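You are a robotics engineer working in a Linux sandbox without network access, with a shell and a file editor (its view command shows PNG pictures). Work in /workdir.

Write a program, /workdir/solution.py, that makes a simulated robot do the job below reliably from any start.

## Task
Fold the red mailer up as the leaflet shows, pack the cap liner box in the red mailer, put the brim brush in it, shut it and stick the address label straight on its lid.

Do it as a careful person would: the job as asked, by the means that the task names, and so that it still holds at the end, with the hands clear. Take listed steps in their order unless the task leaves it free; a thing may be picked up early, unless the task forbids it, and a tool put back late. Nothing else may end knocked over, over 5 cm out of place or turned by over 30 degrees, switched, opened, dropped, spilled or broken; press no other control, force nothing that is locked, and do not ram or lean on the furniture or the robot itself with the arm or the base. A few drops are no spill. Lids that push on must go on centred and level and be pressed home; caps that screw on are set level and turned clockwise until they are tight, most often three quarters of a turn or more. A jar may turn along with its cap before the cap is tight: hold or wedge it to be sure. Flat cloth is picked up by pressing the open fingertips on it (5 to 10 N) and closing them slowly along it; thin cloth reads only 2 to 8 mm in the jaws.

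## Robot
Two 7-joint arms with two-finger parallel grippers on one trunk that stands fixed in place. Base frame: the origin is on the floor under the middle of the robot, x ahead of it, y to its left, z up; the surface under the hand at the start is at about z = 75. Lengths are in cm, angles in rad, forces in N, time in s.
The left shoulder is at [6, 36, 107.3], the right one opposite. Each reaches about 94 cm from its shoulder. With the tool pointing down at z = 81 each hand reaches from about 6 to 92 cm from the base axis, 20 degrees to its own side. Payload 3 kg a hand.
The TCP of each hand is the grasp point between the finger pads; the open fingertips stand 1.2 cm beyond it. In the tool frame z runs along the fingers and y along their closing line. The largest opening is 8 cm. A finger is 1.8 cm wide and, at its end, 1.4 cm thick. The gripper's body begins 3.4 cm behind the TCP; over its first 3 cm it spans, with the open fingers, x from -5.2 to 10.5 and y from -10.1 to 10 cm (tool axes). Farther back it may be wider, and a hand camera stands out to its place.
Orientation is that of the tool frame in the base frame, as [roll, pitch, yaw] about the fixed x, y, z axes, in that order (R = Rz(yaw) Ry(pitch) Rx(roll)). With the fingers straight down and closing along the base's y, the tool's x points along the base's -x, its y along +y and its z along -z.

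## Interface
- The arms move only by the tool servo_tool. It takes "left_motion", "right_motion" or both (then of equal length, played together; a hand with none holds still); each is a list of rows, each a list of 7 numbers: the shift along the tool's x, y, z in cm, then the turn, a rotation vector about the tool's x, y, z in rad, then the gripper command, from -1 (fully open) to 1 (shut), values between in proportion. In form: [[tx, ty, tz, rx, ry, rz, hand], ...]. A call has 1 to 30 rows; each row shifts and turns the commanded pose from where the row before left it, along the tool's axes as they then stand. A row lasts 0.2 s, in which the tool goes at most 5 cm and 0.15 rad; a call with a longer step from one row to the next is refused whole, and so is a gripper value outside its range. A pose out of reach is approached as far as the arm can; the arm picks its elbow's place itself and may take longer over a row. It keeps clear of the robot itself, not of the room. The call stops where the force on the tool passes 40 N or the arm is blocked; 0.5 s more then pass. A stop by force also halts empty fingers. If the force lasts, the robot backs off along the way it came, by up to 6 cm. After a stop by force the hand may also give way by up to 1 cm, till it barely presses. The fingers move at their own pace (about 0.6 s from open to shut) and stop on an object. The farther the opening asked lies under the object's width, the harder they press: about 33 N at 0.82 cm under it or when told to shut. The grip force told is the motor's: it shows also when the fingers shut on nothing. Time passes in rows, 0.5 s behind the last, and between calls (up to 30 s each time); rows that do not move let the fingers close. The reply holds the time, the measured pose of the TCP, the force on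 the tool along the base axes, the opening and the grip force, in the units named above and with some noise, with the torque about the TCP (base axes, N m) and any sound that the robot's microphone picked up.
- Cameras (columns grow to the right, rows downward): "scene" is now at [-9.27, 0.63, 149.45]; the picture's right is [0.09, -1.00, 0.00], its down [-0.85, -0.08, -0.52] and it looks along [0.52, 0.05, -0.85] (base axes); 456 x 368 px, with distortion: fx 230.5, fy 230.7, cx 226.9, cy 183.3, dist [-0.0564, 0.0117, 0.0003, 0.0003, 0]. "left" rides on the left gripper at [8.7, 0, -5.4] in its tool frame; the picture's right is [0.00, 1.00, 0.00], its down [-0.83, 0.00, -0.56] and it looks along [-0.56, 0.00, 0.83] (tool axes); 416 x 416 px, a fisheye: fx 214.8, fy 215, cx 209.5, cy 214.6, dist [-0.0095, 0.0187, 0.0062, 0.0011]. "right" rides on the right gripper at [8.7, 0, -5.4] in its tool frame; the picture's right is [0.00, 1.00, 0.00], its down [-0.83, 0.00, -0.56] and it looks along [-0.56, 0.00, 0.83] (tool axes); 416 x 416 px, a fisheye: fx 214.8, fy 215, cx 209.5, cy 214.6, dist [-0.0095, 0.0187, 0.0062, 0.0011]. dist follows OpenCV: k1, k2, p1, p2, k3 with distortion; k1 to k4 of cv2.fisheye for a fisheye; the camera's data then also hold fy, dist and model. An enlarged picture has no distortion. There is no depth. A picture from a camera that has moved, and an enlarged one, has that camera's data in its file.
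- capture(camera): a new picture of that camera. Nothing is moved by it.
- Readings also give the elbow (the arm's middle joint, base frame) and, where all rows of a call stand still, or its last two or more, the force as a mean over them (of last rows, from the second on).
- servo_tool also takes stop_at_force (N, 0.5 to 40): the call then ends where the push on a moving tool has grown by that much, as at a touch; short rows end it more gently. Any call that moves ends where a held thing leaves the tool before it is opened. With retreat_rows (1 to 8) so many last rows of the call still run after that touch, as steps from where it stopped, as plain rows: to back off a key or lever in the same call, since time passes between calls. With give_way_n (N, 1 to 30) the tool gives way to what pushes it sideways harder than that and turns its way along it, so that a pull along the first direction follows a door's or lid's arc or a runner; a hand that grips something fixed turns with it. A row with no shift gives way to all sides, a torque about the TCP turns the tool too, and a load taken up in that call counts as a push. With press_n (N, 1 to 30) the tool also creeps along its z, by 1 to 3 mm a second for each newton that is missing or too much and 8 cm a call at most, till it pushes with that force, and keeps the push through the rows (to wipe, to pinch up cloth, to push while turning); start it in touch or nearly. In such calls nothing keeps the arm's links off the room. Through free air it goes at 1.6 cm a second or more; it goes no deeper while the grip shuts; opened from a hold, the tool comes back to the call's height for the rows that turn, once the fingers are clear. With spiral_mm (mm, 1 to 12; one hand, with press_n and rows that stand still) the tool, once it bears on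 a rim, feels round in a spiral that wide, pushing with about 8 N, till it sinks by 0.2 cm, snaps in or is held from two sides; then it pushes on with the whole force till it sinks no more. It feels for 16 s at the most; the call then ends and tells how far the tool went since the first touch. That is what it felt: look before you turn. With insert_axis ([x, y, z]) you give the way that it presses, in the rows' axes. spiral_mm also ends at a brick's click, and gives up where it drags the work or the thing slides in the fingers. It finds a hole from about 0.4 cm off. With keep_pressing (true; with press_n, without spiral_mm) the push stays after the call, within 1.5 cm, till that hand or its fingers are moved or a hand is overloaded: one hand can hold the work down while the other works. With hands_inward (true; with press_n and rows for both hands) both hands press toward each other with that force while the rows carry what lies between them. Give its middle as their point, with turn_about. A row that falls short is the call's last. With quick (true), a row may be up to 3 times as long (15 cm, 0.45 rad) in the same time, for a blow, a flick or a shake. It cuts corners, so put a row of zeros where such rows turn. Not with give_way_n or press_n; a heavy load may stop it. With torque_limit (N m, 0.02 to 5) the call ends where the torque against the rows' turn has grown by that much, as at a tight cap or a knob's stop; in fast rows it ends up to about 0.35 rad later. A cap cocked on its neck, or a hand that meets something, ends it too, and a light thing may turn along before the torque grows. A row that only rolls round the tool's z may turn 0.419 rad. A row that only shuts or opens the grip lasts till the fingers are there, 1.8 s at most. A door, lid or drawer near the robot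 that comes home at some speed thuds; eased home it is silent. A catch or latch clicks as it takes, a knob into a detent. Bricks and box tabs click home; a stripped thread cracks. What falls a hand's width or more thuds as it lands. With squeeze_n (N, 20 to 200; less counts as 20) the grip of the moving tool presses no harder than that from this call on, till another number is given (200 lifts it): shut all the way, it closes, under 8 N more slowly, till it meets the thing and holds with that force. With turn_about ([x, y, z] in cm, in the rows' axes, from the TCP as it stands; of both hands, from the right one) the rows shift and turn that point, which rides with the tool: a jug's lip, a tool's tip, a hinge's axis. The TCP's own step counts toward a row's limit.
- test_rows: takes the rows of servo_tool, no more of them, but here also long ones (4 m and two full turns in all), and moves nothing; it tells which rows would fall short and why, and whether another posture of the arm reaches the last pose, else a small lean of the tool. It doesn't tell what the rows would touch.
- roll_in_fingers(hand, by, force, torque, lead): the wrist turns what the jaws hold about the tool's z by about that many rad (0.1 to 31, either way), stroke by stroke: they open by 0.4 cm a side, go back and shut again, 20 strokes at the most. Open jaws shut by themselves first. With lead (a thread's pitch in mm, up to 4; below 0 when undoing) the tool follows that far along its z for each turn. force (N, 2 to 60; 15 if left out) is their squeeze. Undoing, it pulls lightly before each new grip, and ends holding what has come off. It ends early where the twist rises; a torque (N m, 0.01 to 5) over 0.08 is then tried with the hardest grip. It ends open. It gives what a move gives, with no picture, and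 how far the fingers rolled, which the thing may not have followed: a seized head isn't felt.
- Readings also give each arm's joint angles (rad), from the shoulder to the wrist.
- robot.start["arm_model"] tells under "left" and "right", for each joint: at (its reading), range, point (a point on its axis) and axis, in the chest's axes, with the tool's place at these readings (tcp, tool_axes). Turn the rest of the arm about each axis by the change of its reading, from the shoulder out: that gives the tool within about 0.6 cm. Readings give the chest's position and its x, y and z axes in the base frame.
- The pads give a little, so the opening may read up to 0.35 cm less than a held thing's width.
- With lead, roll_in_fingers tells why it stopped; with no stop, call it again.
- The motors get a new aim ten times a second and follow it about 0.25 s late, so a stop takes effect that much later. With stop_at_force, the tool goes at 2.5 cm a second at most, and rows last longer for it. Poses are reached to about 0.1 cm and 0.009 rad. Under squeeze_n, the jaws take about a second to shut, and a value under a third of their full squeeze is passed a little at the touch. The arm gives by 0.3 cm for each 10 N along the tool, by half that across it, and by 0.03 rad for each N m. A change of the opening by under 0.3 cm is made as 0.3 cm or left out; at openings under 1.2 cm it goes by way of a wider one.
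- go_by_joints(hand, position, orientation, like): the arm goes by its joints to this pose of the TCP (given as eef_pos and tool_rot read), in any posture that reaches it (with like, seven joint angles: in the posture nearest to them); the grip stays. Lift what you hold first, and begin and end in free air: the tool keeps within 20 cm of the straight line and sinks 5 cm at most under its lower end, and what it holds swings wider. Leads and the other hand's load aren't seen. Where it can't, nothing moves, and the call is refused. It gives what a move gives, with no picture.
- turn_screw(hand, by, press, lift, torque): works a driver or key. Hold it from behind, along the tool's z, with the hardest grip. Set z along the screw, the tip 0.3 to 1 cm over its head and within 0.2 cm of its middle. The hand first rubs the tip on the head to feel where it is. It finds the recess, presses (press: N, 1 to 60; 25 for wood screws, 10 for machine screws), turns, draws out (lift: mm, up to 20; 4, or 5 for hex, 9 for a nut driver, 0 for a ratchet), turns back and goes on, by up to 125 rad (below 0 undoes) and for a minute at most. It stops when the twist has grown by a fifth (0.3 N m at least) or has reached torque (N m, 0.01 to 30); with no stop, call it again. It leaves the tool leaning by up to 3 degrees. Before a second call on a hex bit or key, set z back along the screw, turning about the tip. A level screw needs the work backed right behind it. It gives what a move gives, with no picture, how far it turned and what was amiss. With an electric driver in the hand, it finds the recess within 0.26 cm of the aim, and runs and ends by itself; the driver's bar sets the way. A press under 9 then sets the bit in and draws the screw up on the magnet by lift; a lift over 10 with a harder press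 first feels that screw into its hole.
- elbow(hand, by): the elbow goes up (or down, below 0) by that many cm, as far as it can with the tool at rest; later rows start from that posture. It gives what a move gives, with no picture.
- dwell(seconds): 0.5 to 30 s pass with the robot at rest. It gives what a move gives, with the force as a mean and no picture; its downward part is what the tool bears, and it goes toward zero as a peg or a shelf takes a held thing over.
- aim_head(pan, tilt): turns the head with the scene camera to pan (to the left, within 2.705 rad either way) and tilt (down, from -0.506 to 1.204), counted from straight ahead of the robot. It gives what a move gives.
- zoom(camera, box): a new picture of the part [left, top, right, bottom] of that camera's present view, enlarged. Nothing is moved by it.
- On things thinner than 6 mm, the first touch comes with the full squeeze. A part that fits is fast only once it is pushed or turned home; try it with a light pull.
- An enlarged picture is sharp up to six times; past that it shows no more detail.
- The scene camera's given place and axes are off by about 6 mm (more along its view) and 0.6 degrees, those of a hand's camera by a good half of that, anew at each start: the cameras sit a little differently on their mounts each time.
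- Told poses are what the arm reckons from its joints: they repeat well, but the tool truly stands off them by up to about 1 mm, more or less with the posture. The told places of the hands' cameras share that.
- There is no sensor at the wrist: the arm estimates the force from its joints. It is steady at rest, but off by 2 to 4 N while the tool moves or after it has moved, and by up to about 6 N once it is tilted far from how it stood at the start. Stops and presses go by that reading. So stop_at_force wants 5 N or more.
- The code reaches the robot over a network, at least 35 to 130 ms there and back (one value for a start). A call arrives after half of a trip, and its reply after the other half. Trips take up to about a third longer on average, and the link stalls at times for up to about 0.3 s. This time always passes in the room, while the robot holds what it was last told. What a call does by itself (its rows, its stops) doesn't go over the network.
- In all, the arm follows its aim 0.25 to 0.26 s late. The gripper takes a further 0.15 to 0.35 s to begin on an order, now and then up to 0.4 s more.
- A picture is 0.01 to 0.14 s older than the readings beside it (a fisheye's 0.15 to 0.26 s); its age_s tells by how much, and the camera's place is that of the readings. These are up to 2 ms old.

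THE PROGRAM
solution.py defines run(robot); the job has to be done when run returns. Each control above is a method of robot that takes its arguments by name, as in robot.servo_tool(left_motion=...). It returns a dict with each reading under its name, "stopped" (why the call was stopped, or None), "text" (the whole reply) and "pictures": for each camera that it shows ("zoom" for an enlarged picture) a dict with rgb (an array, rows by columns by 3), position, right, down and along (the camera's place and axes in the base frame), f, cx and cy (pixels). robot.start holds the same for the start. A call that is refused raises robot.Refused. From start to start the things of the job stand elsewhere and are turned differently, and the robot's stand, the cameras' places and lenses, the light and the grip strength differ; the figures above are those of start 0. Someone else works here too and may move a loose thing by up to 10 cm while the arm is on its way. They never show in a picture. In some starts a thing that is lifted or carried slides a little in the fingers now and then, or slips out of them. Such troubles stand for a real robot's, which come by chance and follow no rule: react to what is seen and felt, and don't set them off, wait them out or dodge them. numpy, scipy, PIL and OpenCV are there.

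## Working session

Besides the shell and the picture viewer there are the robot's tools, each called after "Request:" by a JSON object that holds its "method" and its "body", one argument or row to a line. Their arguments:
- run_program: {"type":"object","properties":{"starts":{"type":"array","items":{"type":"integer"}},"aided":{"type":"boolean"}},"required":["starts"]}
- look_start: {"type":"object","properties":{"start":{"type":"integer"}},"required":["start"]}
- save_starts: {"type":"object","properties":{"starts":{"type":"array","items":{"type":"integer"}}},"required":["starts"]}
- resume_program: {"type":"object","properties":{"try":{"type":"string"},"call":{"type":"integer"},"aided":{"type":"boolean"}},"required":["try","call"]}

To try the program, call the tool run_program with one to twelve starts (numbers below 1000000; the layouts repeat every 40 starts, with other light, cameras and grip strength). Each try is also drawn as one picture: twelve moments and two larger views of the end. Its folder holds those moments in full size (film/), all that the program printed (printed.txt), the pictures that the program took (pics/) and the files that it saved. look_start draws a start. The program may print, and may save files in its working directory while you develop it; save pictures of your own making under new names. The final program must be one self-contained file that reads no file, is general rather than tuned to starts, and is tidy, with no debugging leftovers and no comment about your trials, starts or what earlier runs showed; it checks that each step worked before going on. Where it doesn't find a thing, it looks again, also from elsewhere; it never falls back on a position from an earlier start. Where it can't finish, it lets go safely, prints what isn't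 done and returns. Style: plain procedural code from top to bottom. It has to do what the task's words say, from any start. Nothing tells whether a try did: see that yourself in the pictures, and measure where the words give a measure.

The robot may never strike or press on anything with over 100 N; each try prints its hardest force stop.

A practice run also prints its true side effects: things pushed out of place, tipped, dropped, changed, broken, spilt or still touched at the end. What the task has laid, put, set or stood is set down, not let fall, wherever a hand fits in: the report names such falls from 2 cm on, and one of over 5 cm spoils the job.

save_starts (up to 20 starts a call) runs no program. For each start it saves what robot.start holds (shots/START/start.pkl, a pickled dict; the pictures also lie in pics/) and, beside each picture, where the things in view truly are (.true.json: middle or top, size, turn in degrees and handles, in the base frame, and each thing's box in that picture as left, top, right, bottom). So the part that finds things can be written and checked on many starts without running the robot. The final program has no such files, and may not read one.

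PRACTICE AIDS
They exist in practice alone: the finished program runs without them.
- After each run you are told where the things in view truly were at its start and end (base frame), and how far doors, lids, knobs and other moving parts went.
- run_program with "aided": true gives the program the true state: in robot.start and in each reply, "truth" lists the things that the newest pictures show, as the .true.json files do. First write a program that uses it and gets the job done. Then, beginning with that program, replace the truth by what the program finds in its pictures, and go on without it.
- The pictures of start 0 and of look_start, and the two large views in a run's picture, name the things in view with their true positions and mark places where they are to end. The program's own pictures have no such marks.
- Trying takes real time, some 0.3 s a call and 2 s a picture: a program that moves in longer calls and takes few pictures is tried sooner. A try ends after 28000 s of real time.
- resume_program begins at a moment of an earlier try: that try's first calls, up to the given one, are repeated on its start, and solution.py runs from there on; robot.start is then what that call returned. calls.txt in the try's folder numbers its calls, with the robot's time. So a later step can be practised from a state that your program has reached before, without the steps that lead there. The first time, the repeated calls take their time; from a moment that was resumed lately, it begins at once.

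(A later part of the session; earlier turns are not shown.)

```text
truly, parts that move: red mailer left back ear turns from 90 (shut) to 0 (open) degrees: 0 at the start, -37.6 to 147.6 on the way, 89.4 at the end; red mailer left outer wall turns from 90 (shut) to 0 (open) degrees: -0 at the start, -1.1 to 90.4 on the way, 89.5 at the end; red mailer left wall top turns from 90 (shut) to 0 (open) degrees: -0 at the start, -0 to 95.3 on the way, 90.3 at the end; red mailer left inner wall turns from 90 (shut) to 0 (open) degrees: -0 at the start, -0 to 110.8 on the way, 89 at the end; red mailer left lid wing turns from 90 (shut) to 0 (open) degrees: 0 at the start, -0.1 to 157.5 on the way, 91.4 at the end; red mailer back wall turns from 90 (shut) to 0 (open) degrees: -0 at the start, -0.1 to 151.4 on the way, 91.2 at the end; red mailer left front ear turns from 90 (shut) to 0 (open) degrees: -0 at the start, -24.7 to 149 on the way, 89.4 at the end; red mailer lid turns from 90 (shut) to 0 (open) degrees: -0 at the start, -74.9 to 91.5 on the way, 91.5 at the end
The mailer is folded, packed, shut and labelled.

start 215: the program ran to its end; ended at 714 s after 431 calls; force stops 0; side effects: none; picture: runs/106_start215/film.png
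truly, at the start (base frame, cm): red mailer middle [62.4, 25.9, 75.1], turned -73.0 degrees; cap liner box middle [66.6, -7.6, 76.6], turned -80.0 degrees; red mailer inside top [62.7, 26.0, 75.3], turned -73.0 degrees; brim brush middle [59.2, -9.0, 76.7], turned -80.0 degrees; address label middle [77.4, -5.6, 83.3], turned -80.0 degrees; red mailer left front ear middle [51.9, 33.3, 75.1], turned to -0.0 degrees (shut 90.0, open 0.0); red mailer front wall middle [54.8, 23.6, 75.1], turned to 0.0 degrees (shut 90.0, open 0.0); parcel board middle [72.0, -6.6, 75.4], turned -80.0 degrees; red mailer left outer wall middle [59.0, 36.8, 75.1], turned to -0.0 degrees (shut 90.0, open 0.0); red mailer left wall top middle [58.0, 40.0, 75.1], turned to -0.0 degrees (shut 90.0, open 0.0); red mailer left inner wall middle [57.1, 43.2, 75.1], turned to -0.0 degrees (shut 90.0, open 0.0); red mailer right front ear middle [57.9, 13.9, 75.1], turned to -0.0 degrees (shut 90.0, open 0.0); red mailer right inner wall middle [67.7, 8.6, 75.1], turned to -0.0 degrees (shut 90.0, open 0.0); label feeder middle [81.4, -4.8, 79.5], turned -80.0 degrees; red mailer right wall top middle [66.7, 11.8, 75.1], turned to -0.0 degrees (shut 90.0, open 0.0); red mailer left back ear middle [66.8, 37.9, 75.1], turned to 0.0 degrees (shut 90.0, open 0.0)
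truly, at the end (base frame, cm): address label middle [57.0, 24.3, 81.2], turned -89.0 degrees; red mailer left wall top middle [56.7, 35.0, 81.3], turned to 88.8 degrees (shut 90.0, open 0.0); red mailer right wall top middle [56.9, 19.0, 81.2], turned to 94.8 degrees (shut 90.0, open 0.0); red mailer left outer wall middle [56.7, 35.4, 78.2], turned to 89.5 degrees (shut 90.0, open 0.0); red mailer right outer wall middle [56.9, 18.7, 78.2], turned to 89.6 degrees (shut 90.0, open 0.0); red mailer left inner wall middle [56.7, 34.6, 78.3], turned to 90.5 degrees (shut 90.0, open 0.0); red mailer right lid wing middle [57.1, 19.8, 78.8], turned to 90.8 degrees (shut 90.0, open 0.0); red mailer right inner wall middle [56.9, 19.4, 78.2], turned to 84.5 degrees (shut 90.0, open 0.0); red mailer lid middle [56.8, 27.0, 81.0], turned to 91.5 degrees (shut 90.0, open 0.0); red mailer front wall middle [51.9, 26.9, 78.2], turned to 89.3 degrees (shut 90.0, open 0.0); red mailer tuck flap middle [52.2, 27.0, 78.1], turned to 88.1 degrees (shut 90.0, open 0.0); red mailer back wall middle [61.6, 27.1, 78.2], turned to 91.2 degrees (shut 90.0, open 0.0); parcel board middle [71.7, -6.7, 75.4], turned -79.0 degrees; label feeder middle [81.2, -4.9, 79.5], turned -79.0 degrees; box lid middle [86.3, 60.8, 85.0], turned -88.0 degrees; baseball cap middle [87.2, 61.4, 79.9], its own corners [[72.3, 67.9, 76.5], [73.3, 53.0, 76.3], [94.3, 53.8, 76.5], [100.0, 70.7, 81.2]], 68% lying open
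truly, parts that move: red mailer left front ear turns from 90 (shut) to 0 (open) degrees: -0 at the start, -22 to 153.3 on the way, 89.4 at the end; red mailer front wall turns from 90 (shut) to 0 (open) degrees: 0 at the start, 0 to 146.2 on the way, 89.3 at the end; red mailer left outer wall turns from 90 (shut) to 0 (open) degrees: -0 at the start, -0 to 90.4 on the way, 89.5 at the end; red mailer left wall top turns from 90 (shut) to 0 (open) degrees: -0 at the start, -0 to 97.4 on the way, 88.8 at the end; red mailer left inner wall turns from 90 (shut) to 0 (open) degrees: -0 at the start, -0 to 109.2 on the way, 90.5 at the end; red mailer right front ear turns from 90 (shut) to 0 (open) degrees: -0 at the start, -22 to 154.4 on the way, 89.4 at the end; red mailer right inner wall turns from 90 (shut) to 0 (open) degrees: -0 at the start, -0 to 111 on the way, 84.5 at the end; red mailer right wall top turns from 90 (shut) to 0 (open) degrees: -0 at the start, -0.2 to 99.3 on the way, 94.8 at the end
The mailer is folded, packed, shut and labelled.

start 216: the program ran to its end; ended at 774 s after 469 calls; force stops 0; side effects: none; picture: runs/106_start216/film.png
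truly, at the start (base frame, cm): red mailer middle [61.6, 15.0, 75.1], turned -87.0 degrees; cap liner box middle [59.4, -18.9, 76.6], turned -93.0 degrees; red mailer inside top [62.0, 15.0, 75.3], turned -87.0 degrees; brim brush middle [51.9, -18.5, 76.7], turned -93.0 degrees; address label middle [70.5, -19.5, 83.3], turned -93.0 degrees; red mailer left wall top middle [60.7, 29.7, 75.1], turned to -0.0 degrees (shut 90.0, open 0.0); red mailer left outer wall middle [60.9, 26.4, 75.1], turned to -0.0 degrees (shut 90.0, open 0.0); red mailer left inner wall middle [60.5, 33.0, 75.1], turned to -0.0 degrees (shut 90.0, open 0.0); red mailer left front ear middle [53.2, 24.6, 75.1], turned to -0.0 degrees (shut 90.0, open 0.0); red mailer left back ear middle [68.8, 25.6, 75.1], turned to 0.0 degrees (shut 90.0, open 0.0); label feeder middle [74.5, -19.7, 79.5], turned -93.0 degrees; parcel board middle [64.9, -19.2, 75.4], turned -93.0 degrees; red mailer left lid wing middle [76.7, 25.3, 75.1], turned to 0.0 degrees (shut 90.0, open 0.0); red mailer front wall middle [53.7, 14.5, 75.1], turned to 0.0 degrees (shut 90.0, open 0.0); red mailer back wall middle [69.5, 15.5, 75.1], turned to -0.0 degrees (shut 90.0, open 0.0); cap brush middle [75.9, -37.8, 76.6], turned -62.0 degrees
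truly, at the end (base frame, cm): address label middle [52.6, 13.6, 81.2], turned -89.0 degrees; red mailer left wall top middle [52.5, 24.3, 81.3], turned to 87.1 degrees (shut 90.0, open 0.0); red mailer right wall top middle [52.5, 8.2, 81.2], turned to 94.8 degrees (shut 90.0, open 0.0); red mailer right front ear middle [49.7, 8.3, 78.1], turned to 89.4 degrees (shut 90.0, open 0.0); red mailer left outer wall middle [52.5, 24.6, 78.2], turned to 89.5 degrees (shut 90.0, open 0.0); red mailer right outer wall middle [52.5, 7.9, 78.2], turned to 89.6 degrees (shut 90.0, open 0.0); red mailer right lid wing middle [52.7, 9.1, 78.8], turned to 90.8 degrees (shut 90.0, open 0.0); red mailer left inner wall middle [52.5, 23.9, 78.3], turned to 92.2 degrees (shut 90.0, open 0.0); red mailer right inner wall middle [52.5, 8.6, 78.2], turned to 84.5 degrees (shut 90.0, open 0.0); red mailer lid middle [52.5, 16.3, 81.0], turned to 91.5 degrees (shut 90.0, open 0.0); red mailer front wall middle [47.6, 16.3, 78.2], turned to 89.2 degrees (shut 90.0, open 0.0); red mailer tuck flap middle [47.9, 16.3, 78.1], turned to 88.1 degrees (shut 90.0, open 0.0); red mailer back wall middle [57.3, 16.3, 78.2], turned to 91.2 degrees (shut 90.0, open 0.0); parcel board middle [64.9, -19.2, 75.4], turned -93.0 degrees; label feeder middle [74.4, -19.7, 79.5], turned -93.0 degrees; box lid middle [81.3, 55.8, 85.0], turned -88.0 degrees
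truly, parts that move: red mailer left wall top turns from 90 (shut) to 0 (open) degrees: -0 at the start, -0.1 to 97.9 on the way, 87.1 at the end; red mailer left outer wall turns from 90 (shut) to 0 (open) degrees: -0 at the start, -1 to 90.4 on the way, 89.5 at the end; red mailer left inner wall turns from 90 (shut) to 0 (open) degrees: -0 at the start, -0 to 109.9 on the way, 92.2 at the end; red mailer left front ear turns from 90 (shut) to 0 (open) degrees: -0 at the start, -22.4 to 150.2 on the way, 89.4 at the end; red mailer left back ear turns from 90 (shut) to 0 (open) degrees: 0 at the start, -40.9 to 148.7 on the way, 89.4 at the end; red mailer left lid wing turns from 90 (shut) to 0 (open) degrees: 0 at the start, -0.3 to 159.4 on the way, 92.5 at the end; red mailer front wall turns from 90 (shut) to 0 (open) degrees: 0 at the start, 0 to 146.3 on the way, 89.2 at the end; red mailer back wall turns from 90 (shut) to 0 (open) degrees: -0 at the start, -0 to 152.4 on the way, 91.2 at the end
Setback in trying to pack the cap liner box: the liner has been moved.
The mailer is folded, packed, shut and labelled.

start 217: the program ran to its end; ended at 772 s after 471 calls; force stops 0; side effects: none; picture: runs/106_start217/film.png
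truly, at the start (base frame, cm): red mailer middle [58.3, 14.5, 75.1], turned -62.0 degrees; cap liner box middle [56.5, -19.8, 76.6], turned -91.0 degrees; red mailer inside top [58.6, 14.7, 75.3], turned -62.0 degrees; brim brush middle [49.0, -19.6, 76.7], turned -91.0 degrees; address label middle [67.5, -20.1, 83.3], turned -91.0 degrees; parcel board middle [62.0, -19.9, 75.4], turned -91.0 degrees; label feeder middle [71.6, -20.1, 79.5], turned -91.0 degrees; red mailer left back ear middle [60.3, 27.1, 75.1], turned to 0.0 degrees (shut 90.0, open 0.0); red mailer left lid wing middle [67.7, 30.2, 75.1], turned to 0.0 degrees (shut 90.0, open 0.0); red mailer back wall middle [65.3, 18.2, 75.1], turned to -0.0 degrees (shut 90.0, open 0.0); red mailer lid middle [72.1, 21.9, 75.1], turned to -0.0 degrees (shut 90.0, open 0.0); box lid middle [76.3, 50.8, 85.0], turned -88.0 degrees; red mailer left outer wall middle [52.9, 24.5, 75.1], turned to -0.0 degrees (shut 90.0, open 0.0); red mailer left wall top middle [51.3, 27.5, 75.1], turned to -0.0 degrees (shut 90.0, open 0.0); red mailer left inner wall middle [49.7, 30.4, 75.1], turned to -0.0 degrees (shut 90.0, open 0.0); red mailer tuck flap middle [78.7, 25.4, 75.1], turned to -0.0 degrees (shut 90.0, open 0.0)
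truly, at the end (base frame, cm): address label middle [51.0, 11.9, 81.2], turned -91.0 degrees; red mailer left wall top middle [51.0, 22.5, 81.3], turned to 89.2 degrees (shut 90.0, open 0.0); red mailer right wall top middle [50.7, 6.5, 81.2], turned to 94.4 degrees (shut 90.0, open 0.0); red mailer right front ear middle [47.9, 6.5, 78.1], turned to 89.4 degrees (shut 90.0, open 0.0); red mailer left outer wall middle [51.0, 22.8, 78.2], turned to 89.5 degrees (shut 90.0, open 0.0); red mailer right outer wall middle [50.7, 6.1, 78.2], turned to 89.6 degrees (shut 90.0, open 0.0); red mailer right lid wing middle [50.9, 7.4, 78.8], turned to 92.5 degrees (shut 90.0, open 0.0); red mailer left inner wall middle [51.0, 22.1, 78.3], turned to 90.1 degrees (shut 90.0, open 0.0); red mailer right inner wall middle [50.7, 6.8, 78.2], turned to 85.0 degrees (shut 90.0, open 0.0); red mailer lid middle [50.9, 14.5, 81.0], turned to 91.5 degrees (shut 90.0, open 0.0); red mailer front wall middle [45.9, 14.6, 78.2], turned to 89.2 degrees (shut 90.0, open 0.0); red mailer tuck flap middle [46.2, 14.6, 78.1], turned to 88.1 degrees (shut 90.0, open 0.0); red mailer back wall middle [55.7, 14.4, 78.2], turned to 91.2 degrees (shut 90.0, open 0.0); parcel board middle [62.0, -19.9, 75.4], turned -91.0 degrees; label feeder middle [71.6, -20.1, 79.5], turned -91.0 degrees; box lid middle [76.3, 50.8, 85.0], turned -88.0 degrees
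truly, parts that move: red mailer left back ear turns from 90 (shut) to 0 (open) degrees: 0 at the start, -46.3 to 146.4 on the way, 89.4 at the end; red mailer left lid wing turns from 90 (shut) to 0 (open) degrees: 0 at the start, -0.1 to 156.8 on the way, 91.1 at the end; red mailer back wall turns from 90 (shut) to 0 (open) degrees: -0 at the start, -0 to 153.8 on the way, 91.2 at the end; red mailer lid turns from 90 (shut) to 0 (open) degrees: -0 at the start, -76.6 to 91.5 on the way, 91.5 at the end; red mailer left outer wall turns from 90 (shut) to 0 (open) degrees: -0 at the start, -0 to 90.4 on the way, 89.5 at the end; red mailer left wall top turns from 90 (shut) to 0 (open) degrees: -0 at the start, -0 to 96.8 on the way, 89.2 at the end; red mailer left inner wall turns from 90 (shut) to 0 (open) degrees: -0 at the start, -0 to 111.6 on the way, 90.1 at the end; red mailer tuck flap turns from 90 (shut) to 0 (open) degrees: -0 at the start, -1.7 to 115.2 on the way, 88.1 at the end
The mailer is folded, packed, shut and labelled.

start 218: the program ran to its end; ended at 762 s after 458 calls; force stops 0; side effects: none; picture: runs/106_start218/film.png
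truly, at the start (base frame, cm): red mailer middle [52.1, 23.6, 75.1], turned -127.0 degrees; cap liner box middle [48.6, -10.2, 76.6], turned -87.0 degrees; red mailer inside top [52.4, 23.4, 75.3], turned -127.0 degrees; brim brush middle [41.1, -10.6, 76.7], turned -87.0 degrees; address label middle [59.7, -9.8, 83.3], turned -87.0 degrees; red mailer front wall middle [45.7, 28.4, 75.1], turned to 0.0 degrees (shut 90.0, open 0.0); red mailer right front ear middle [39.8, 20.2, 75.1], turned to -0.0 degrees (shut 90.0, open 0.0); red mailer left front ear middle [51.9, 36.4, 75.1], turned to -0.0 degrees (shut 90.0, open 0.0); red mailer right outer wall middle [45.2, 14.5, 75.1], turned to -0.0 degrees (shut 90.0, open 0.0); red mailer left outer wall middle [58.9, 32.8, 75.1], turned to -0.0 degrees (shut 90.0, open 0.0); red mailer right wall top middle [43.2, 11.8, 75.1], turned to -0.0 degrees (shut 90.0, open 0.0); red mailer back wall middle [58.5, 18.9, 75.1], turned to -0.0 degrees (shut 90.0, open 0.0); red mailer left wall top middle [60.9, 35.5, 75.1], turned to -0.0 degrees (shut 90.0, open 0.0); red mailer right inner wall middle [41.3, 9.1, 75.1], turned to -0.0 degrees (shut 90.0, open 0.0); red mailer right back ear middle [52.3, 10.8, 75.1], turned to 0.0 degrees (shut 90.0, open 0.0); red mailer left back ear middle [64.4, 27.1, 75.1], turned to 0.0 degrees (shut 90.0, open 0.0)
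truly, at the end (base frame, cm): address label middle [50.8, 21.3, 81.2], turned -88.0 degrees; red mailer left wall top middle [50.6, 32.1, 81.3], turned to 89.0 degrees (shut 90.0, open 0.0); red mailer right wall top middle [51.0, 16.0, 81.2], turned to 94.8 degrees (shut 90.0, open 0.0); red mailer right outer wall middle [51.0, 15.7, 78.2], turned to 89.6 degrees (shut 90.0, open 0.0); red mailer left outer wall middle [50.6, 32.4, 78.2], turned to 89.5 degrees (shut 90.0, open 0.0); red mailer right lid wing middle [51.1, 16.9, 78.8], turned to 91.2 degrees (shut 90.0, open 0.0); red mailer left inner wall middle [50.6, 31.7, 78.3], turned to 90.3 degrees (shut 90.0, open 0.0); red mailer right inner wall middle [51.0, 16.4, 78.2], turned to 84.5 degrees (shut 90.0, open 0.0); red mailer lid middle [50.8, 24.0, 81.0], turned to 91.5 degrees (shut 90.0, open 0.0); red mailer front wall middle [45.9, 23.9, 78.2], turned to 89.2 degrees (shut 90.0, open 0.0); red mailer tuck flap middle [46.2, 23.9, 78.1], turned to 88.1 degrees (shut 90.0, open 0.0); parcel board middle [54.1, -10.0, 75.4], turned -87.0 degrees; red mailer back wall middle [55.6, 24.1, 78.2], turned to 91.2 degrees (shut 90.0, open 0.0); label feeder middle [63.7, -9.6, 79.5], turned -87.0 degrees; box lid middle [71.4, 60.8, 85.0], turned -88.0 degrees; baseball cap middle [72.3, 61.4, 79.9], its own corners [[57.4, 68.0, 76.5], [58.4, 53.1, 76.3], [79.4, 53.8, 76.5], [85.1, 70.7, 81.2]], 68% lying open
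truly, parts that move: red mailer front wall turns from 90 (shut) to 0 (open) degrees: 0 at the start, 0 to 146 on the way, 89.2 at the end; red mailer right front ear turns from 90 (shut) to 0 (open) degrees: -0 at the start, -21.6 to 149.2 on the way, 89.4 at the end; red mailer left front ear turns from 90 (shut) to 0 (open) degrees: -0 at the start, -21.6 to 154.9 on the way, 89.4 at the end; red mailer right outer wall turns from 90 (shut) to 0 (open) degrees: -0 at the start, -0.6 to 90.4 on the way, 89.6 at the end; red mailer left outer wall turns from 90 (shut) to 0 (open) degrees: -0 at the start, -0 to 90.4 on the way, 89.5 at the end; red mailer right wall top turns from 90 (shut) to 0 (open) degrees: -0 at the start, -0.2 to 98.3 on the way, 94.8 at the end; red mailer back wall turns from 90 (shut) to 0 (open) degrees: -0 at the start, -0 to 155.3 on the way, 91.2 at the end; red mailer left wall top turns from 90 (shut) to 0 (open) degrees: -0 at the start, -0 to 97.6 on the way, 89 at the end
The mailer is folded, packed, shut and labelled.

start 219: the program ran to its end; ended at 783 s after 471 calls; force stops 0; side effects: none; picture: runs/106_start219/film.png
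truly, at the start (base frame, cm): red mailer middle [65.5, 15.6, 75.1], turned -86.0 degrees; cap liner box middle [68.3, -16.3, 76.6], turned -92.0 degrees; red mailer inside top [65.9, 15.7, 75.3], turned -86.0 degrees; brim brush middle [60.8, -16.1, 76.7], turned -92.0 degrees; address label middle [79.4, -16.6, 83.3], turned -92.0 degrees; red mailer left outer wall middle [64.7, 27.0, 75.1], turned to -0.0 degrees (shut 90.0, open 0.0); red mailer left wall top middle [64.4, 30.4, 75.1], turned to -0.0 degrees (shut 90.0, open 0.0); red mailer left inner wall middle [64.2, 33.7, 75.1], turned to -0.0 degrees (shut 90.0, open 0.0); red mailer left front ear middle [57.0, 25.2, 75.1], turned to -0.0 degrees (shut 90.0, open 0.0); red mailer left back ear middle [72.5, 26.3, 75.1], turned to 0.0 degrees (shut 90.0, open 0.0); red mailer front wall middle [57.6, 15.1, 75.1], turned to 0.0 degrees (shut 90.0, open 0.0); red mailer back wall middle [73.4, 16.2, 75.1], turned to -0.0 degrees (shut 90.0, open 0.0); red mailer left lid wing middle [80.5, 26.1, 75.1], turned to 0.0 degrees (shut 90.0, open 0.0); red mailer lid middle [81.2, 16.7, 75.1], turned to -0.0 degrees (shut 90.0, open 0.0); parcel board middle [73.8, -16.5, 75.4], turned -92.0 degrees; red mailer right front ear middle [58.4, 5.0, 75.1], turned to -0.0 degrees (shut 90.0, open 0.0)
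truly, at the end (base frame, cm): red mailer middle [56.8, 19.7, 75.1], turned -85.0 degrees; address label middle [57.2, 17.0, 81.2], turned -86.0 degrees; red mailer left wall top middle [56.1, 27.7, 81.3], turned to 90.2 degrees (shut 90.0, open 0.0); red mailer right wall top middle [57.4, 11.7, 81.3], turned to 84.4 degrees (shut 90.0, open 0.0); red mailer right front ear middle [54.6, 11.4, 78.1], turned to 89.4 degrees (shut 90.0, open 0.0); red mailer left outer wall middle [56.1, 28.0, 78.2], turned to 89.5 degrees (shut 90.0, open 0.0); red mailer right outer wall middle [57.4, 11.3, 78.2], turned to 89.6 degrees (shut 90.0, open 0.0); red mailer left inner wall middle [56.2, 27.3, 78.3], turned to 89.1 degrees (shut 90.0, open 0.0); red mailer right lid wing middle [57.5, 12.5, 78.8], turned to 90.5 degrees (shut 90.0, open 0.0); red mailer right inner wall middle [57.4, 12.0, 78.4], turned to 94.9 degrees (shut 90.0, open 0.0); red mailer lid middle [56.8, 19.7, 81.0], turned to 91.5 degrees (shut 90.0, open 0.0); red mailer front wall middle [51.8, 19.3, 78.2], turned to 89.2 degrees (shut 90.0, open 0.0); red mailer tuck flap middle [52.1, 19.3, 78.1], turned to 88.1 degrees (shut 90.0, open 0.0); red mailer back wall middle [61.6, 20.0, 78.2], turned to 91.3 degrees (shut 90.0, open 0.0); parcel board middle [74.1, -16.4, 75.4], turned -92.0 degrees; label feeder middle [83.7, -16.7, 79.5], turned -92.0 degrees
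truly, parts that move: red mailer left outer wall turns from 90 (shut) to 0 (open) degrees: -0 at the start, -0 to 90.4 on the way, 89.5 at the end; red mailer left wall top turns from 90 (shut) to 0 (open) degrees: -0 at the start, -0 to 97.4 on the way, 90.2 at the end; red mailer left inner wall turns from 90 (shut) to 0 (open) degrees: -0 at the start, -0 to 108.9 on the way, 89.1 at the end; red mailer left front ear turns from 90 (shut) to 0 (open) degrees: -0 at the start, -24.5 to 153.4 on the way, 89.4 at the end; red mailer left back ear turns from 90 (shut) to 0 (open) degrees: 0 at the start, -41.7 to 147.7 on the way, 89.4 at the end; red mailer front wall turns from 90 (shut) to 0 (open) degrees: 0 at the start, 0 to 147.1 on the way, 89.2 at the end; red mailer back wall turns from 90 (shut) to 0 (open) degrees: -0 at the start, -0.3 to 152.5 on the way, 91.3 at the end; red mailer left lid wing turns from 90 (shut) to 0 (open) degrees: 0 at the start, -0.1 to 156.7 on the way, 91 at the end
Setback in trying to put the brim brush in: the brush has been moved.
The mailer is folded, packed, shut and labelled.

start 220: the program ran to its end; ended at 787 s after 463 calls; force stops 0; side effects: none; picture: runs/106_start220/film.png
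truly, at the start (base frame, cm): red mailer middle [56.0, 14.3, 75.1], turned -59.0 degrees; cap liner box middle [62.1, -17.6, 76.6], turned -91.0 degrees; red mailer inside top [56.3, 14.5, 75.3], turned -59.0 degrees; brim brush middle [54.6, -17.5, 76.7], turned -91.0 degrees; address label middle [73.2, -17.7, 83.3], turned -91.0 degrees; red mailer left back ear middle [57.4, 27.0, 75.1], turned to 0.0 degrees (shut 90.0, open 0.0); label feeder middle [77.2, -17.8, 79.5], turned -91.0 degrees; red mailer left outer wall middle [50.0, 24.1, 75.1], turned to -0.0 degrees (shut 90.0, open 0.0); red mailer back wall middle [62.8, 18.5, 75.1], turned to -0.0 degrees (shut 90.0, open 0.0); red mailer left wall top middle [48.3, 27.0, 75.1], turned to -0.0 degrees (shut 90.0, open 0.0); red mailer left lid wing middle [64.5, 30.5, 75.1], turned to 0.0 degrees (shut 90.0, open 0.0); parcel board middle [67.6, -17.7, 75.4], turned -91.0 degrees; red mailer lid middle [69.4, 22.5, 75.1], turned to -0.0 degrees (shut 90.0, open 0.0); red mailer left inner wall middle [46.6, 29.8, 75.1], turned to -0.0 degrees (shut 90.0, open 0.0); red mailer left front ear middle [44.0, 18.9, 75.1], turned to -0.0 degrees (shut 90.0, open 0.0); cap brush middle [75.9, -37.8, 76.6], turned -62.0 degrees
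truly, at the end (base frame, cm): red mailer middle [52.1, 16.8, 75.2], turned -90.0 degrees; address label middle [52.2, 14.2, 81.2], turned -87.0 degrees; red mailer left wall top middle [52.1, 24.9, 81.3], turned to 84.2 degrees (shut 90.0, open 0.0); red mailer right wall top middle [52.1, 8.8, 81.2], turned to 94.8 degrees (shut 90.0, open 0.0); red mailer right front ear middle [49.3, 8.8, 78.1], turned to 89.4 degrees (shut 90.0, open 0.0); red mailer left outer wall middle [52.1, 25.2, 78.2], turned to 89.6 degrees (shut 90.0, open 0.0); red mailer right outer wall middle [52.1, 8.5, 78.2], turned to 89.6 degrees (shut 90.0, open 0.0); red mailer right lid wing middle [52.3, 9.7, 78.8], turned to 92.1 degrees (shut 90.0, open 0.0); red mailer left inner wall middle [52.1, 24.5, 78.4], turned to 95.1 degrees (shut 90.0, open 0.0); red mailer right inner wall middle [52.1, 9.2, 78.2], turned to 84.5 degrees (shut 90.0, open 0.0); red mailer lid middle [52.1, 16.8, 81.0], turned to 91.5 degrees (shut 90.0, open 0.0); red mailer front wall middle [47.2, 16.8, 78.2], turned to 89.2 degrees (shut 90.0, open 0.0); red mailer tuck flap middle [47.5, 16.8, 78.1], turned to 88.1 degrees (shut 90.0, open 0.0); red mailer back wall middle [57.0, 16.9, 78.2], turned to 91.2 degrees (shut 90.0, open 0.0); parcel board middle [68.0, -17.6, 75.4], turned -91.0 degrees; label feeder middle [77.6, -17.8, 79.5], turned -91.0 degrees
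truly, parts that move: red mailer left back ear turns from 90 (shut) to 0 (open) degrees: 0 at the start, -41.9 to 143.7 on the way, 89.4 at the end; red mailer left outer wall turns from 90 (shut) to 0 (open) degrees: -0 at the start, -1.4 to 90.4 on the way, 89.6 at the end; red mailer back wall turns from 90 (shut) to 0 (open) degrees: -0 at the start, -0.1 to 152.6 on the way, 91.2 at the end; red mailer left wall top turns from 90 (shut) to 0 (open) degrees: -0 at the start, -0.3 to 95.3 on the way, 84.2 at the end; red mailer left lid wing turns from 90 (shut) to 0 (open) degrees: 0 at the start, 0 to 156.9 on the way, 91.1 at the end; red mailer lid turns from 90 (shut) to 0 (open) degrees: -0 at the start, -75.9 to 91.5 on the way, 91.5 at the end; red mailer left inner wall turns from 90 (shut) to 0 (open) degrees: -0 at the start, -0 to 109.6 on the way, 95.1 at the end; red mailer left front ear turns from 90 (shut) to 0 (open) degrees: -0 at the start, -13.8 to 147.6 on the way, 89.4 at the end
Setback in trying to put the brim brush in: the brush has slipped out.
The mailer is folded, packed, shut and labelled.

start 221: the program ran to its end; ended at 705 s after 432 calls; force stops 0; side effects: none; picture: runs/106_start221/film.png
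truly, at the start (base frame, cm): red mailer middle [66.3, 10.9, 75.1], turned -62.0 degrees; cap liner box middle [69.9, -20.3, 76.6], turned -101.0 degrees; red mailer inside top [66.6, 11.1, 75.3], turned -62.0 degrees; brim brush middle [62.5, -18.9, 76.7], turned -101.0 degrees; address label middle [80.8, -22.3, 83.3], turned -101.0 degrees; parcel board middle [75.3, -21.3, 75.4], turned -101.0 degrees; label feeder middle [84.7, -23.1, 79.5], turned -101.0 degrees; red mailer left outer wall middle [60.9, 21.0, 75.1], turned to -0.0 degrees (shut 90.0, open 0.0); red mailer left front ear middle [54.6, 16.2, 75.1], turned to -0.0 degrees (shut 90.0, open 0.0); red mailer left wall top middle [59.3, 24.0, 75.1], turned to -0.0 degrees (shut 90.0, open 0.0); red mailer left back ear middle [68.4, 23.5, 75.1], turned to 0.0 degrees (shut 90.0, open 0.0); red mailer left inner wall middle [57.7, 26.9, 75.1], turned to -0.0 degrees (shut 90.0, open 0.0); red mailer front wall middle [59.3, 7.2, 75.1], turned to 0.0 degrees (shut 90.0, open 0.0); red mailer back wall middle [73.3, 14.7, 75.1], turned to -0.0 degrees (shut 90.0, open 0.0); red mailer right inner wall middle [74.8, -5.0, 75.1], turned to -0.0 degrees (shut 90.0, open 0.0); red mailer left lid wing middle [75.7, 26.6, 75.1], turned to 0.0 degrees (shut 90.0, open 0.0)
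truly, at the end (base frame, cm): red mailer middle [62.2, 19.7, 75.1], turned -72.0 degrees; address label middle [63.1, 17.4, 81.2], turned -70.0 degrees; red mailer right wall top middle [64.7, 12.1, 81.3], turned to 85.2 degrees (shut 90.0, open 0.0); red mailer left wall top middle [59.7, 27.3, 81.3], turned to 84.9 degrees (shut 90.0, open 0.0); red mailer left outer wall middle [59.6, 27.6, 78.2], turned to 89.6 degrees (shut 90.0, open 0.0); red mailer right outer wall middle [64.8, 11.8, 78.2], turned to 89.6 degrees (shut 90.0, open 0.0); red mailer left inner wall middle [59.8, 26.9, 78.3], turned to 94.4 degrees (shut 90.0, open 0.0); red mailer right inner wall middle [64.6, 12.4, 78.3], turned to 94.1 degrees (shut 90.0, open 0.0); red mailer lid middle [62.2, 19.7, 81.0], turned to 91.5 degrees (shut 90.0, open 0.0); red mailer front wall middle [57.5, 18.1, 78.2], turned to 89.3 degrees (shut 90.0, open 0.0); red mailer tuck flap middle [57.8, 18.2, 78.1], turned to 88.1 degrees (shut 90.0, open 0.0); red mailer back wall middle [66.8, 21.2, 78.2], turned to 91.1 degrees (shut 90.0, open 0.0); parcel board middle [75.3, -21.3, 75.4], turned -101.0 degrees; label feeder middle [84.8, -23.1, 79.5], turned -101.0 degrees; box lid middle [91.3, 50.8, 85.0], turned -88.0 degrees; baseball cap middle [92.2, 51.4, 79.9], its own corners [[77.3, 57.9, 76.5], [78.3, 43.0, 76.3], [99.3, 43.8, 76.5], [105.0, 60.7, 81.2]], 68% lying open
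truly, parts that move: red mailer left outer wall turns from 90 (shut) to 0 (open) degrees: -0 at the start, -0 to 90.4 on the way, 89.6 at the end; red mailer left front ear turns from 90 (shut) to 0 (open) degrees: -0 at the start, -20.8 to 151.7 on the way, 89.4 at the end; red mailer left wall top turns from 90 (shut) to 0 (open) degrees: -0 at the start, -0.1 to 95.7 on the way, 84.9 at the end; red mailer left back ear turns from 90 (shut) to 0 (open) degrees: 0 at the start, -37.4 to 148.3 on the way, 89.4 at the end; red mailer left inner wall turns from 90 (shut) to 0 (open) degrees: -0 at the start, -0.1 to 109 on the way, 94.4 at the end; red mailer front wall turns from 90 (shut) to 0 (open) degrees: 0 at the start, -0.1 to 145.8 on the way, 89.3 at the end; red mailer back wall turns from 90 (shut) to 0 (open) degrees: -0 at the start, -1 to 151.3 on the way, 91.1 at the end; red mailer right inner wall turns from 90 (shut) to 0 (open) degrees: -0 at the start, -0 to 109.6 on the way, 94.1 at the end
The mailer is folded, packed, shut and labelled.

start 222: the program ran to its end; ended at 842 s after 512 calls; force stops 0; side effects: none; picture: runs/106_start222/film.png
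truly, at the start (base frame, cm): red mailer middle [48.9, 15.1, 75.1], turned -78.0 degrees; cap liner box middle [51.9, -17.3, 76.6], turned -82.0 degrees; red mailer inside top [49.3, 15.2, 75.3], turned -78.0 degrees; brim brush middle [44.5, -18.3, 76.7], turned -82.0 degrees; address label middle [62.9, -15.8, 83.3], turned -82.0 degrees; red mailer left back ear middle [54.4, 26.6, 75.1], turned to 0.0 degrees (shut 90.0, open 0.0); red mailer left lid wing middle [62.3, 27.5, 75.1], turned to 0.0 degrees (shut 90.0, open 0.0); red mailer left outer wall middle [46.5, 26.2, 75.1], turned to -0.0 degrees (shut 90.0, open 0.0); red mailer back wall middle [56.7, 16.7, 75.1], turned to -0.0 degrees (shut 90.0, open 0.0); red mailer left wall top middle [45.8, 29.5, 75.1], turned to -0.0 degrees (shut 90.0, open 0.0); red mailer lid middle [64.3, 18.3, 75.1], turned to -0.0 degrees (shut 90.0, open 0.0); red mailer left inner wall middle [45.1, 32.8, 75.1], turned to -0.0 degrees (shut 90.0, open 0.0); red mailer tuck flap middle [71.5, 19.9, 75.1], turned to -0.0 degrees (shut 90.0, open 0.0); red mailer left front ear middle [39.1, 23.4, 75.1], turned to -0.0 degrees (shut 90.0, open 0.0); cap brush middle [65.9, -37.8, 76.6], turned -62.0 degrees; red mailer right back ear middle [58.6, 6.8, 75.1], turned to 0.0 degrees (shut 90.0, open 0.0)
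truly, at the end (base frame, cm): red mailer middle [50.8, 17.2, 75.2], turned -89.0 degrees; address label middle [51.1, 14.6, 81.2], turned -88.0 degrees; red mailer left wall top middle [50.7, 25.3, 81.3], turned to 90.0 degrees (shut 90.0, open 0.0); red mailer right wall top middle [51.0, 9.2, 81.2], turned to 94.8 degrees (shut 90.0, open 0.0); red mailer right front ear middle [48.2, 9.2, 78.1], turned to 89.4 degrees (shut 90.0, open 0.0); red mailer left outer wall middle [50.7, 25.6, 78.2], turned to 89.5 degrees (shut 90.0, open 0.0); red mailer right outer wall middle [51.0, 8.9, 78.2], turned to 89.6 degrees (shut 90.0, open 0.0); red mailer right lid wing middle [51.1, 10.1, 78.8], turned to 91.4 degrees (shut 90.0, open 0.0); red mailer left inner wall middle [50.7, 24.9, 78.3], turned to 89.4 degrees (shut 90.0, open 0.0); red mailer right inner wall middle [51.0, 9.6, 78.2], turned to 84.5 degrees (shut 90.0, open 0.0); red mailer lid middle [50.9, 17.2, 81.0], turned to 91.5 degrees (shut 90.0, open 0.0); red mailer front wall middle [45.9, 17.1, 78.2], turned to 89.2 degrees (shut 90.0, open 0.0); red mailer tuck flap middle [46.2, 17.2, 78.1], turned to 88.1 degrees (shut 90.0, open 0.0); parcel board middle [57.3, -16.5, 75.4], turned -82.0 degrees; red mailer back wall middle [55.7, 17.3, 78.2], turned to 91.3 degrees (shut 90.0, open 0.0); label feeder middle [66.8, -15.2, 79.5], turned -82.0 degrees
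truly, parts that move: red mailer left back ear turns from 90 (shut) to 0 (open) degrees: 0 at the start, -46.6 to 148.4 on the way, 89.4 at the end; red mailer left lid wing turns from 90 (shut) to 0 (open) degrees: 0 at the start, -0.1 to 155.6 on the way, 90.3 at the end; red mailer left outer wall turns from 90 (shut) to 0 (open) degrees: -0 at the start, -0 to 90.4 on the way, 89.5 at the end; red mailer back wall turns from 90 (shut) to 0 (open) degrees: -0 at the start, -0 to 153.9 on the way, 91.3 at the end; red mailer left wall top turns from 90 (shut) to 0 (open) degrees: -0 at the start, -0 to 97.3 on the way, 90 at the end; red mailer lid turns from 90 (shut) to 0 (open) degrees: -0 at the start, -75.6 to 91.5 on the way, 91.5 at the end; red mailer left inner wall turns from 90 (shut) to 0 (open) degrees: -0 at the start, -0 to 109.9 on the way, 89.4 at the end; red mailer tuck flap turns from 90 (shut) to 0 (open) degrees: -0 at the start, -1.2 to 116.4 on the way, 88.1 at the end
Setback in trying to put the brim brush in: the brush has slipped out.
The mailer is folded, packed, shut and labelled.

start 223: the program ran to its end; ended at 756 s after 459 calls; force stops 0; side effects: none; picture: runs/106_start223/film.png
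truly, at the start (base frame, cm): red mailer middle [53.1, 20.2, 75.1], turned -91.0 degrees; cap liner box middle [53.6, -14.7, 76.6], turned -93.0 degrees; red mailer inside top [53.5, 20.2, 75.3], turned -91.0 degrees; brim brush middle [46.1, -14.3, 76.7], turned -93.0 degrees; address label middle [64.6, -15.2, 83.3], turned -93.0 degrees; red mailer left outer wall middle [53.4, 31.6, 75.1], turned to -0.0 degrees (shut 90.0, open 0.0); red mailer left wall top middle [53.4, 34.9, 75.1], turned to -0.0 degrees (shut 90.0, open 0.0); red mailer left back ear middle [61.1, 30.1, 75.1], turned to 0.0 degrees (shut 90.0, open 0.0); red mailer left inner wall middle [53.5, 38.2, 75.1], turned to -0.0 degrees (shut 90.0, open 0.0); red mailer left front ear middle [45.5, 30.5, 75.1], turned to -0.0 degrees (shut 90.0, open 0.0); red mailer back wall middle [61.1, 20.0, 75.1], turned to -0.0 degrees (shut 90.0, open 0.0); parcel board middle [59.1, -15.0, 75.4], turned -93.0 degrees; red mailer front wall middle [45.2, 20.3, 75.1], turned to 0.0 degrees (shut 90.0, open 0.0); red mailer left lid wing middle [69.0, 29.2, 75.1], turned to 0.0 degrees (shut 90.0, open 0.0); label feeder middle [68.7, -15.4, 79.5], turned -93.0 degrees; red mailer lid middle [68.9, 19.8, 75.1], turned to -0.0 degrees (shut 90.0, open 0.0)
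truly, at the end (base frame, cm): address label middle [51.1, 17.8, 81.2], turned -89.0 degrees; red mailer left wall top middle [50.7, 28.6, 81.3], turned to 89.9 degrees (shut 90.0, open 0.0); red mailer right wall top middle [50.8, 12.5, 81.2], turned to 94.7 degrees (shut 90.0, open 0.0); red mailer left outer wall middle [50.7, 28.9, 78.2], turned to 89.5 degrees (shut 90.0, open 0.0); red mailer right front ear middle [48.0, 12.5, 78.1], turned to 89.4 degrees (shut 90.0, open 0.0); red mailer right outer wall middle [50.8, 12.2, 78.2], turned to 89.6 degrees (shut 90.0, open 0.0); red mailer left inner wall middle [50.7, 28.2, 78.3], turned to 89.5 degrees (shut 90.0, open 0.0); red mailer right lid wing middle [51.0, 13.4, 78.8], turned to 91.1 degrees (shut 90.0, open 0.0); red mailer right inner wall middle [50.8, 12.9, 78.2], turned to 84.6 degrees (shut 90.0, open 0.0); red mailer lid middle [50.8, 20.6, 81.0], turned to 91.5 degrees (shut 90.0, open 0.0); red mailer front wall middle [45.8, 20.5, 78.2], turned to 89.3 degrees (shut 90.0, open 0.0); red mailer tuck flap middle [46.1, 20.5, 78.1], turned to 88.1 degrees (shut 90.0, open 0.0); red mailer back wall middle [55.6, 20.6, 78.2], turned to 91.1 degrees (shut 90.0, open 0.0); parcel board middle [59.0, -15.0, 75.4], turned -93.0 degrees; label feeder middle [68.6, -15.4, 79.5], turned -93.0 degrees; box lid middle [76.3, 55.8, 85.0], turned -88.0 degrees
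truly, parts that move: red mailer left outer wall turns from 90 (shut) to 0 (open) degrees: -0 at the start, -0 to 90.4 on the way, 89.5 at the end; red mailer left wall top turns from 90 (shut) to 0 (open) degrees: -0 at the start, -0 to 96.8 on the way, 89.9 at the end; red mailer left back ear turns from 90 (shut) to 0 (open) degrees: 0 at the start, -43.4 to 147.4 on the way, 89.4 at the end; red mailer left inner wall turns from 90 (shut) to 0 (open) degrees: -0 at the start, -0 to 110.8 on the way, 89.5 at the end; red mailer left front ear turns from 90 (shut) to 0 (open) degrees: -0 at the start, -21.9 to 149.2 on the way, 89.4 at the end; red mailer back wall turns from 90 (shut) to 0 (open) degrees: -0 at the start, -0 to 153 on the way, 91.1 at the end; red mailer front wall turns from 90 (shut) to 0 (open) degrees: 0 at the start, 0 to 146.1 on the way, 89.3 at the end; red mailer left lid wing turns from 90 (shut) to 0 (open) degrees: 0 at the start, -1.3 to 156.8 on the way, 91.1 at the end
The mailer is folded, packed, shut and labelled.
```

View /workdir/runs/106_start220/film.png

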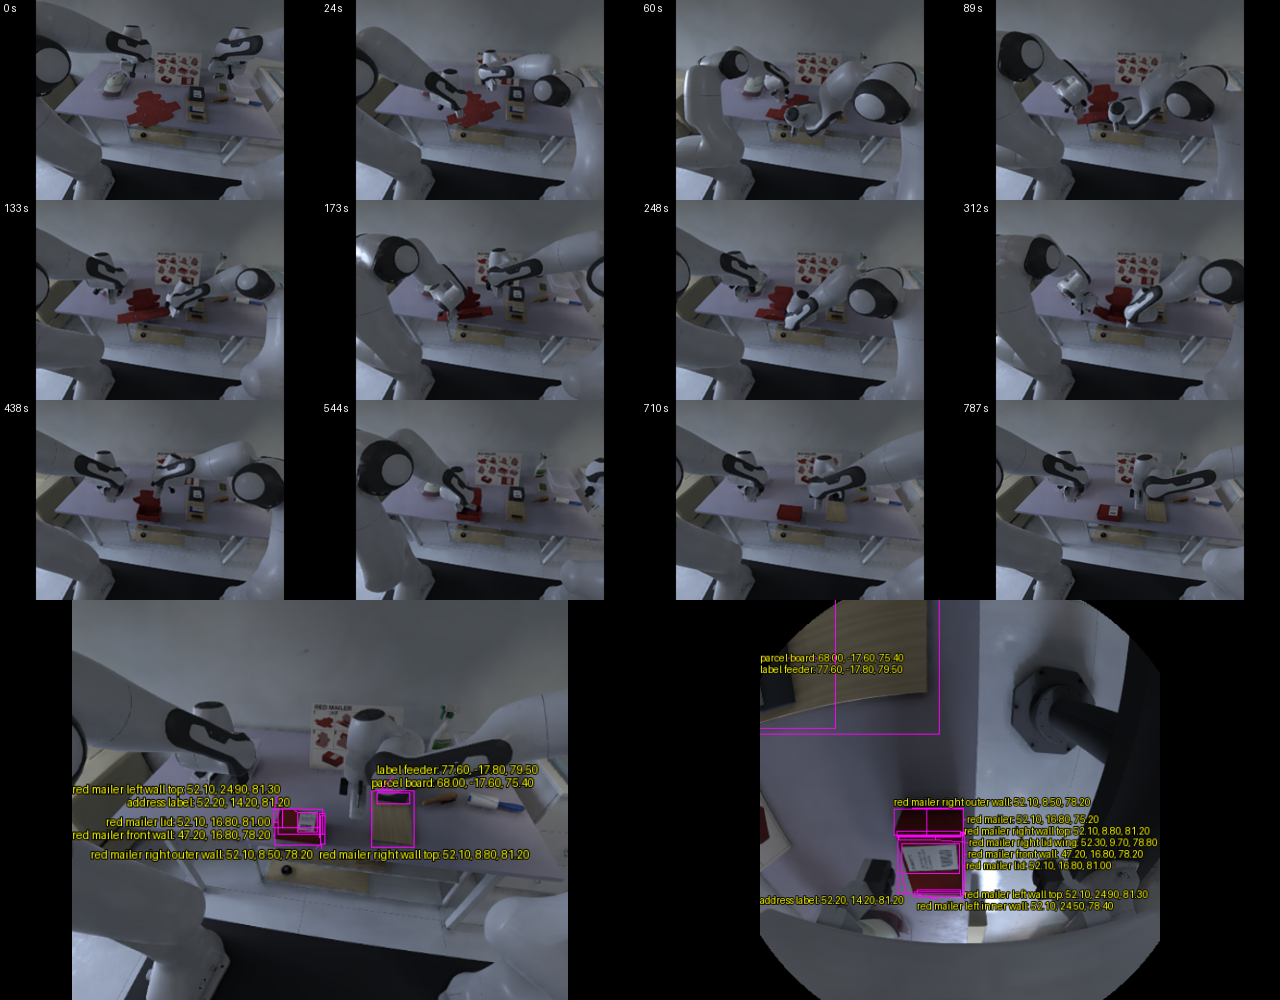

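View /workdir/runs/106_start222/film.png

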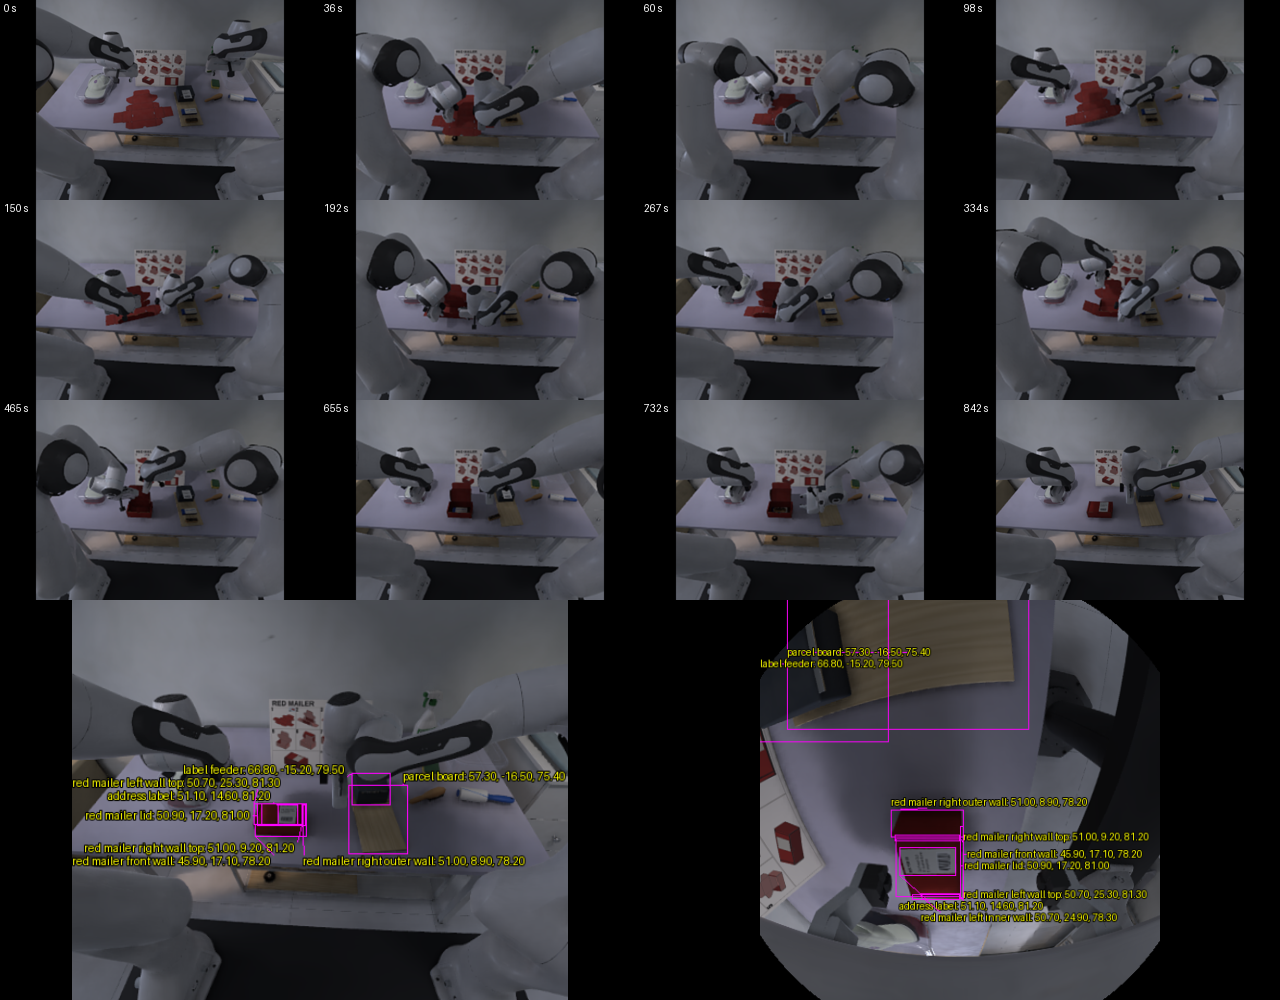

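```bash
cd /workdir; cp solution.py dev/final2.py; mkdir -p dev/bak16; cp src/*.py dev/bak16/; ls runs/106_start220 runs/106_start220/film; ls runs/106_start220/pics | wc -l; ls runs/106_start220/pics | tail -40
```

```text
runs/106_start220:
calls.txt
film
film.png
pics
printed.txt
solution.py

runs/106_start220/film:
00_0s.png
01_24s.png
02_60s.png
03_89s.png
04_133s.png
05_173s.png
06_248s.png
07_312s.png
08_438s.png
09_544s.png
10_710s.png
11_787s.png
290
443_right.json
443_right.png
444_zoom.json
444_zoom.png
459_left.json
459_left.png
460_right.json
460_right.png
461_zoom.json
461_zoom.png
464_left.json
464_left.png
465_right.json
465_right.png
466_zoom.json
466_zoom.png
470_right.json
470_right.png
471_zoom.json
471_zoom.png
476_right.json
476_right.png
483_right.json
483_right.png
484_zoom.json
484_zoom.png
487_left.json
487_left.png
488_right.json
488_right.png
489_zoom.json
489_zoom.png
494_left.json
494_left.png
511_left.json
511_left.png
512_right.json
512_right.png
513_zoom.json
513_zoom.png
```

```bash
cd /workdir; grep -n "" runs/106_start220/calls.txt | tail -130 | cut -c1-110 | awk 'NR%1==0' | grep -i "zoom\|capture" | head -60
```

```text
349:349 609.6 s capture
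350:350 609.7 s capture
351:351 609.9 s zoom
354:354 622.6 s capture
355:355 622.7 s capture
356:356 622.8 s zoom
360:360 627.7 s capture
365:365 634.0 s capture
368:368 636.9 s capture
376:376 649.8 s capture
377:377 649.9 s capture
378:378 650.0 s zoom
386:386 661.3 s capture
389:389 665.5 s capture
390:390 665.6 s capture
391:391 665.8 s zoom
394:394 675.4 s capture
395:395 675.5 s capture
396:396 675.7 s zoom
411:411 708.5 s capture
412:412 708.6 s capture
413:413 708.8 s zoom
415:415 710.5 s capture
416:416 710.6 s capture
417:417 710.8 s zoom
421:421 718.0 s capture
422:422 718.1 s zoom
427:427 729.1 s capture
434:434 741.0 s capture
435:435 741.1 s zoom
438:438 746.5 s capture
439:439 746.7 s capture
440:440 746.8 s zoom
444:444 752.2 s capture
461:461 786.7 s capture
462:462 786.8 s capture
463:463 787.0 s zoom
```

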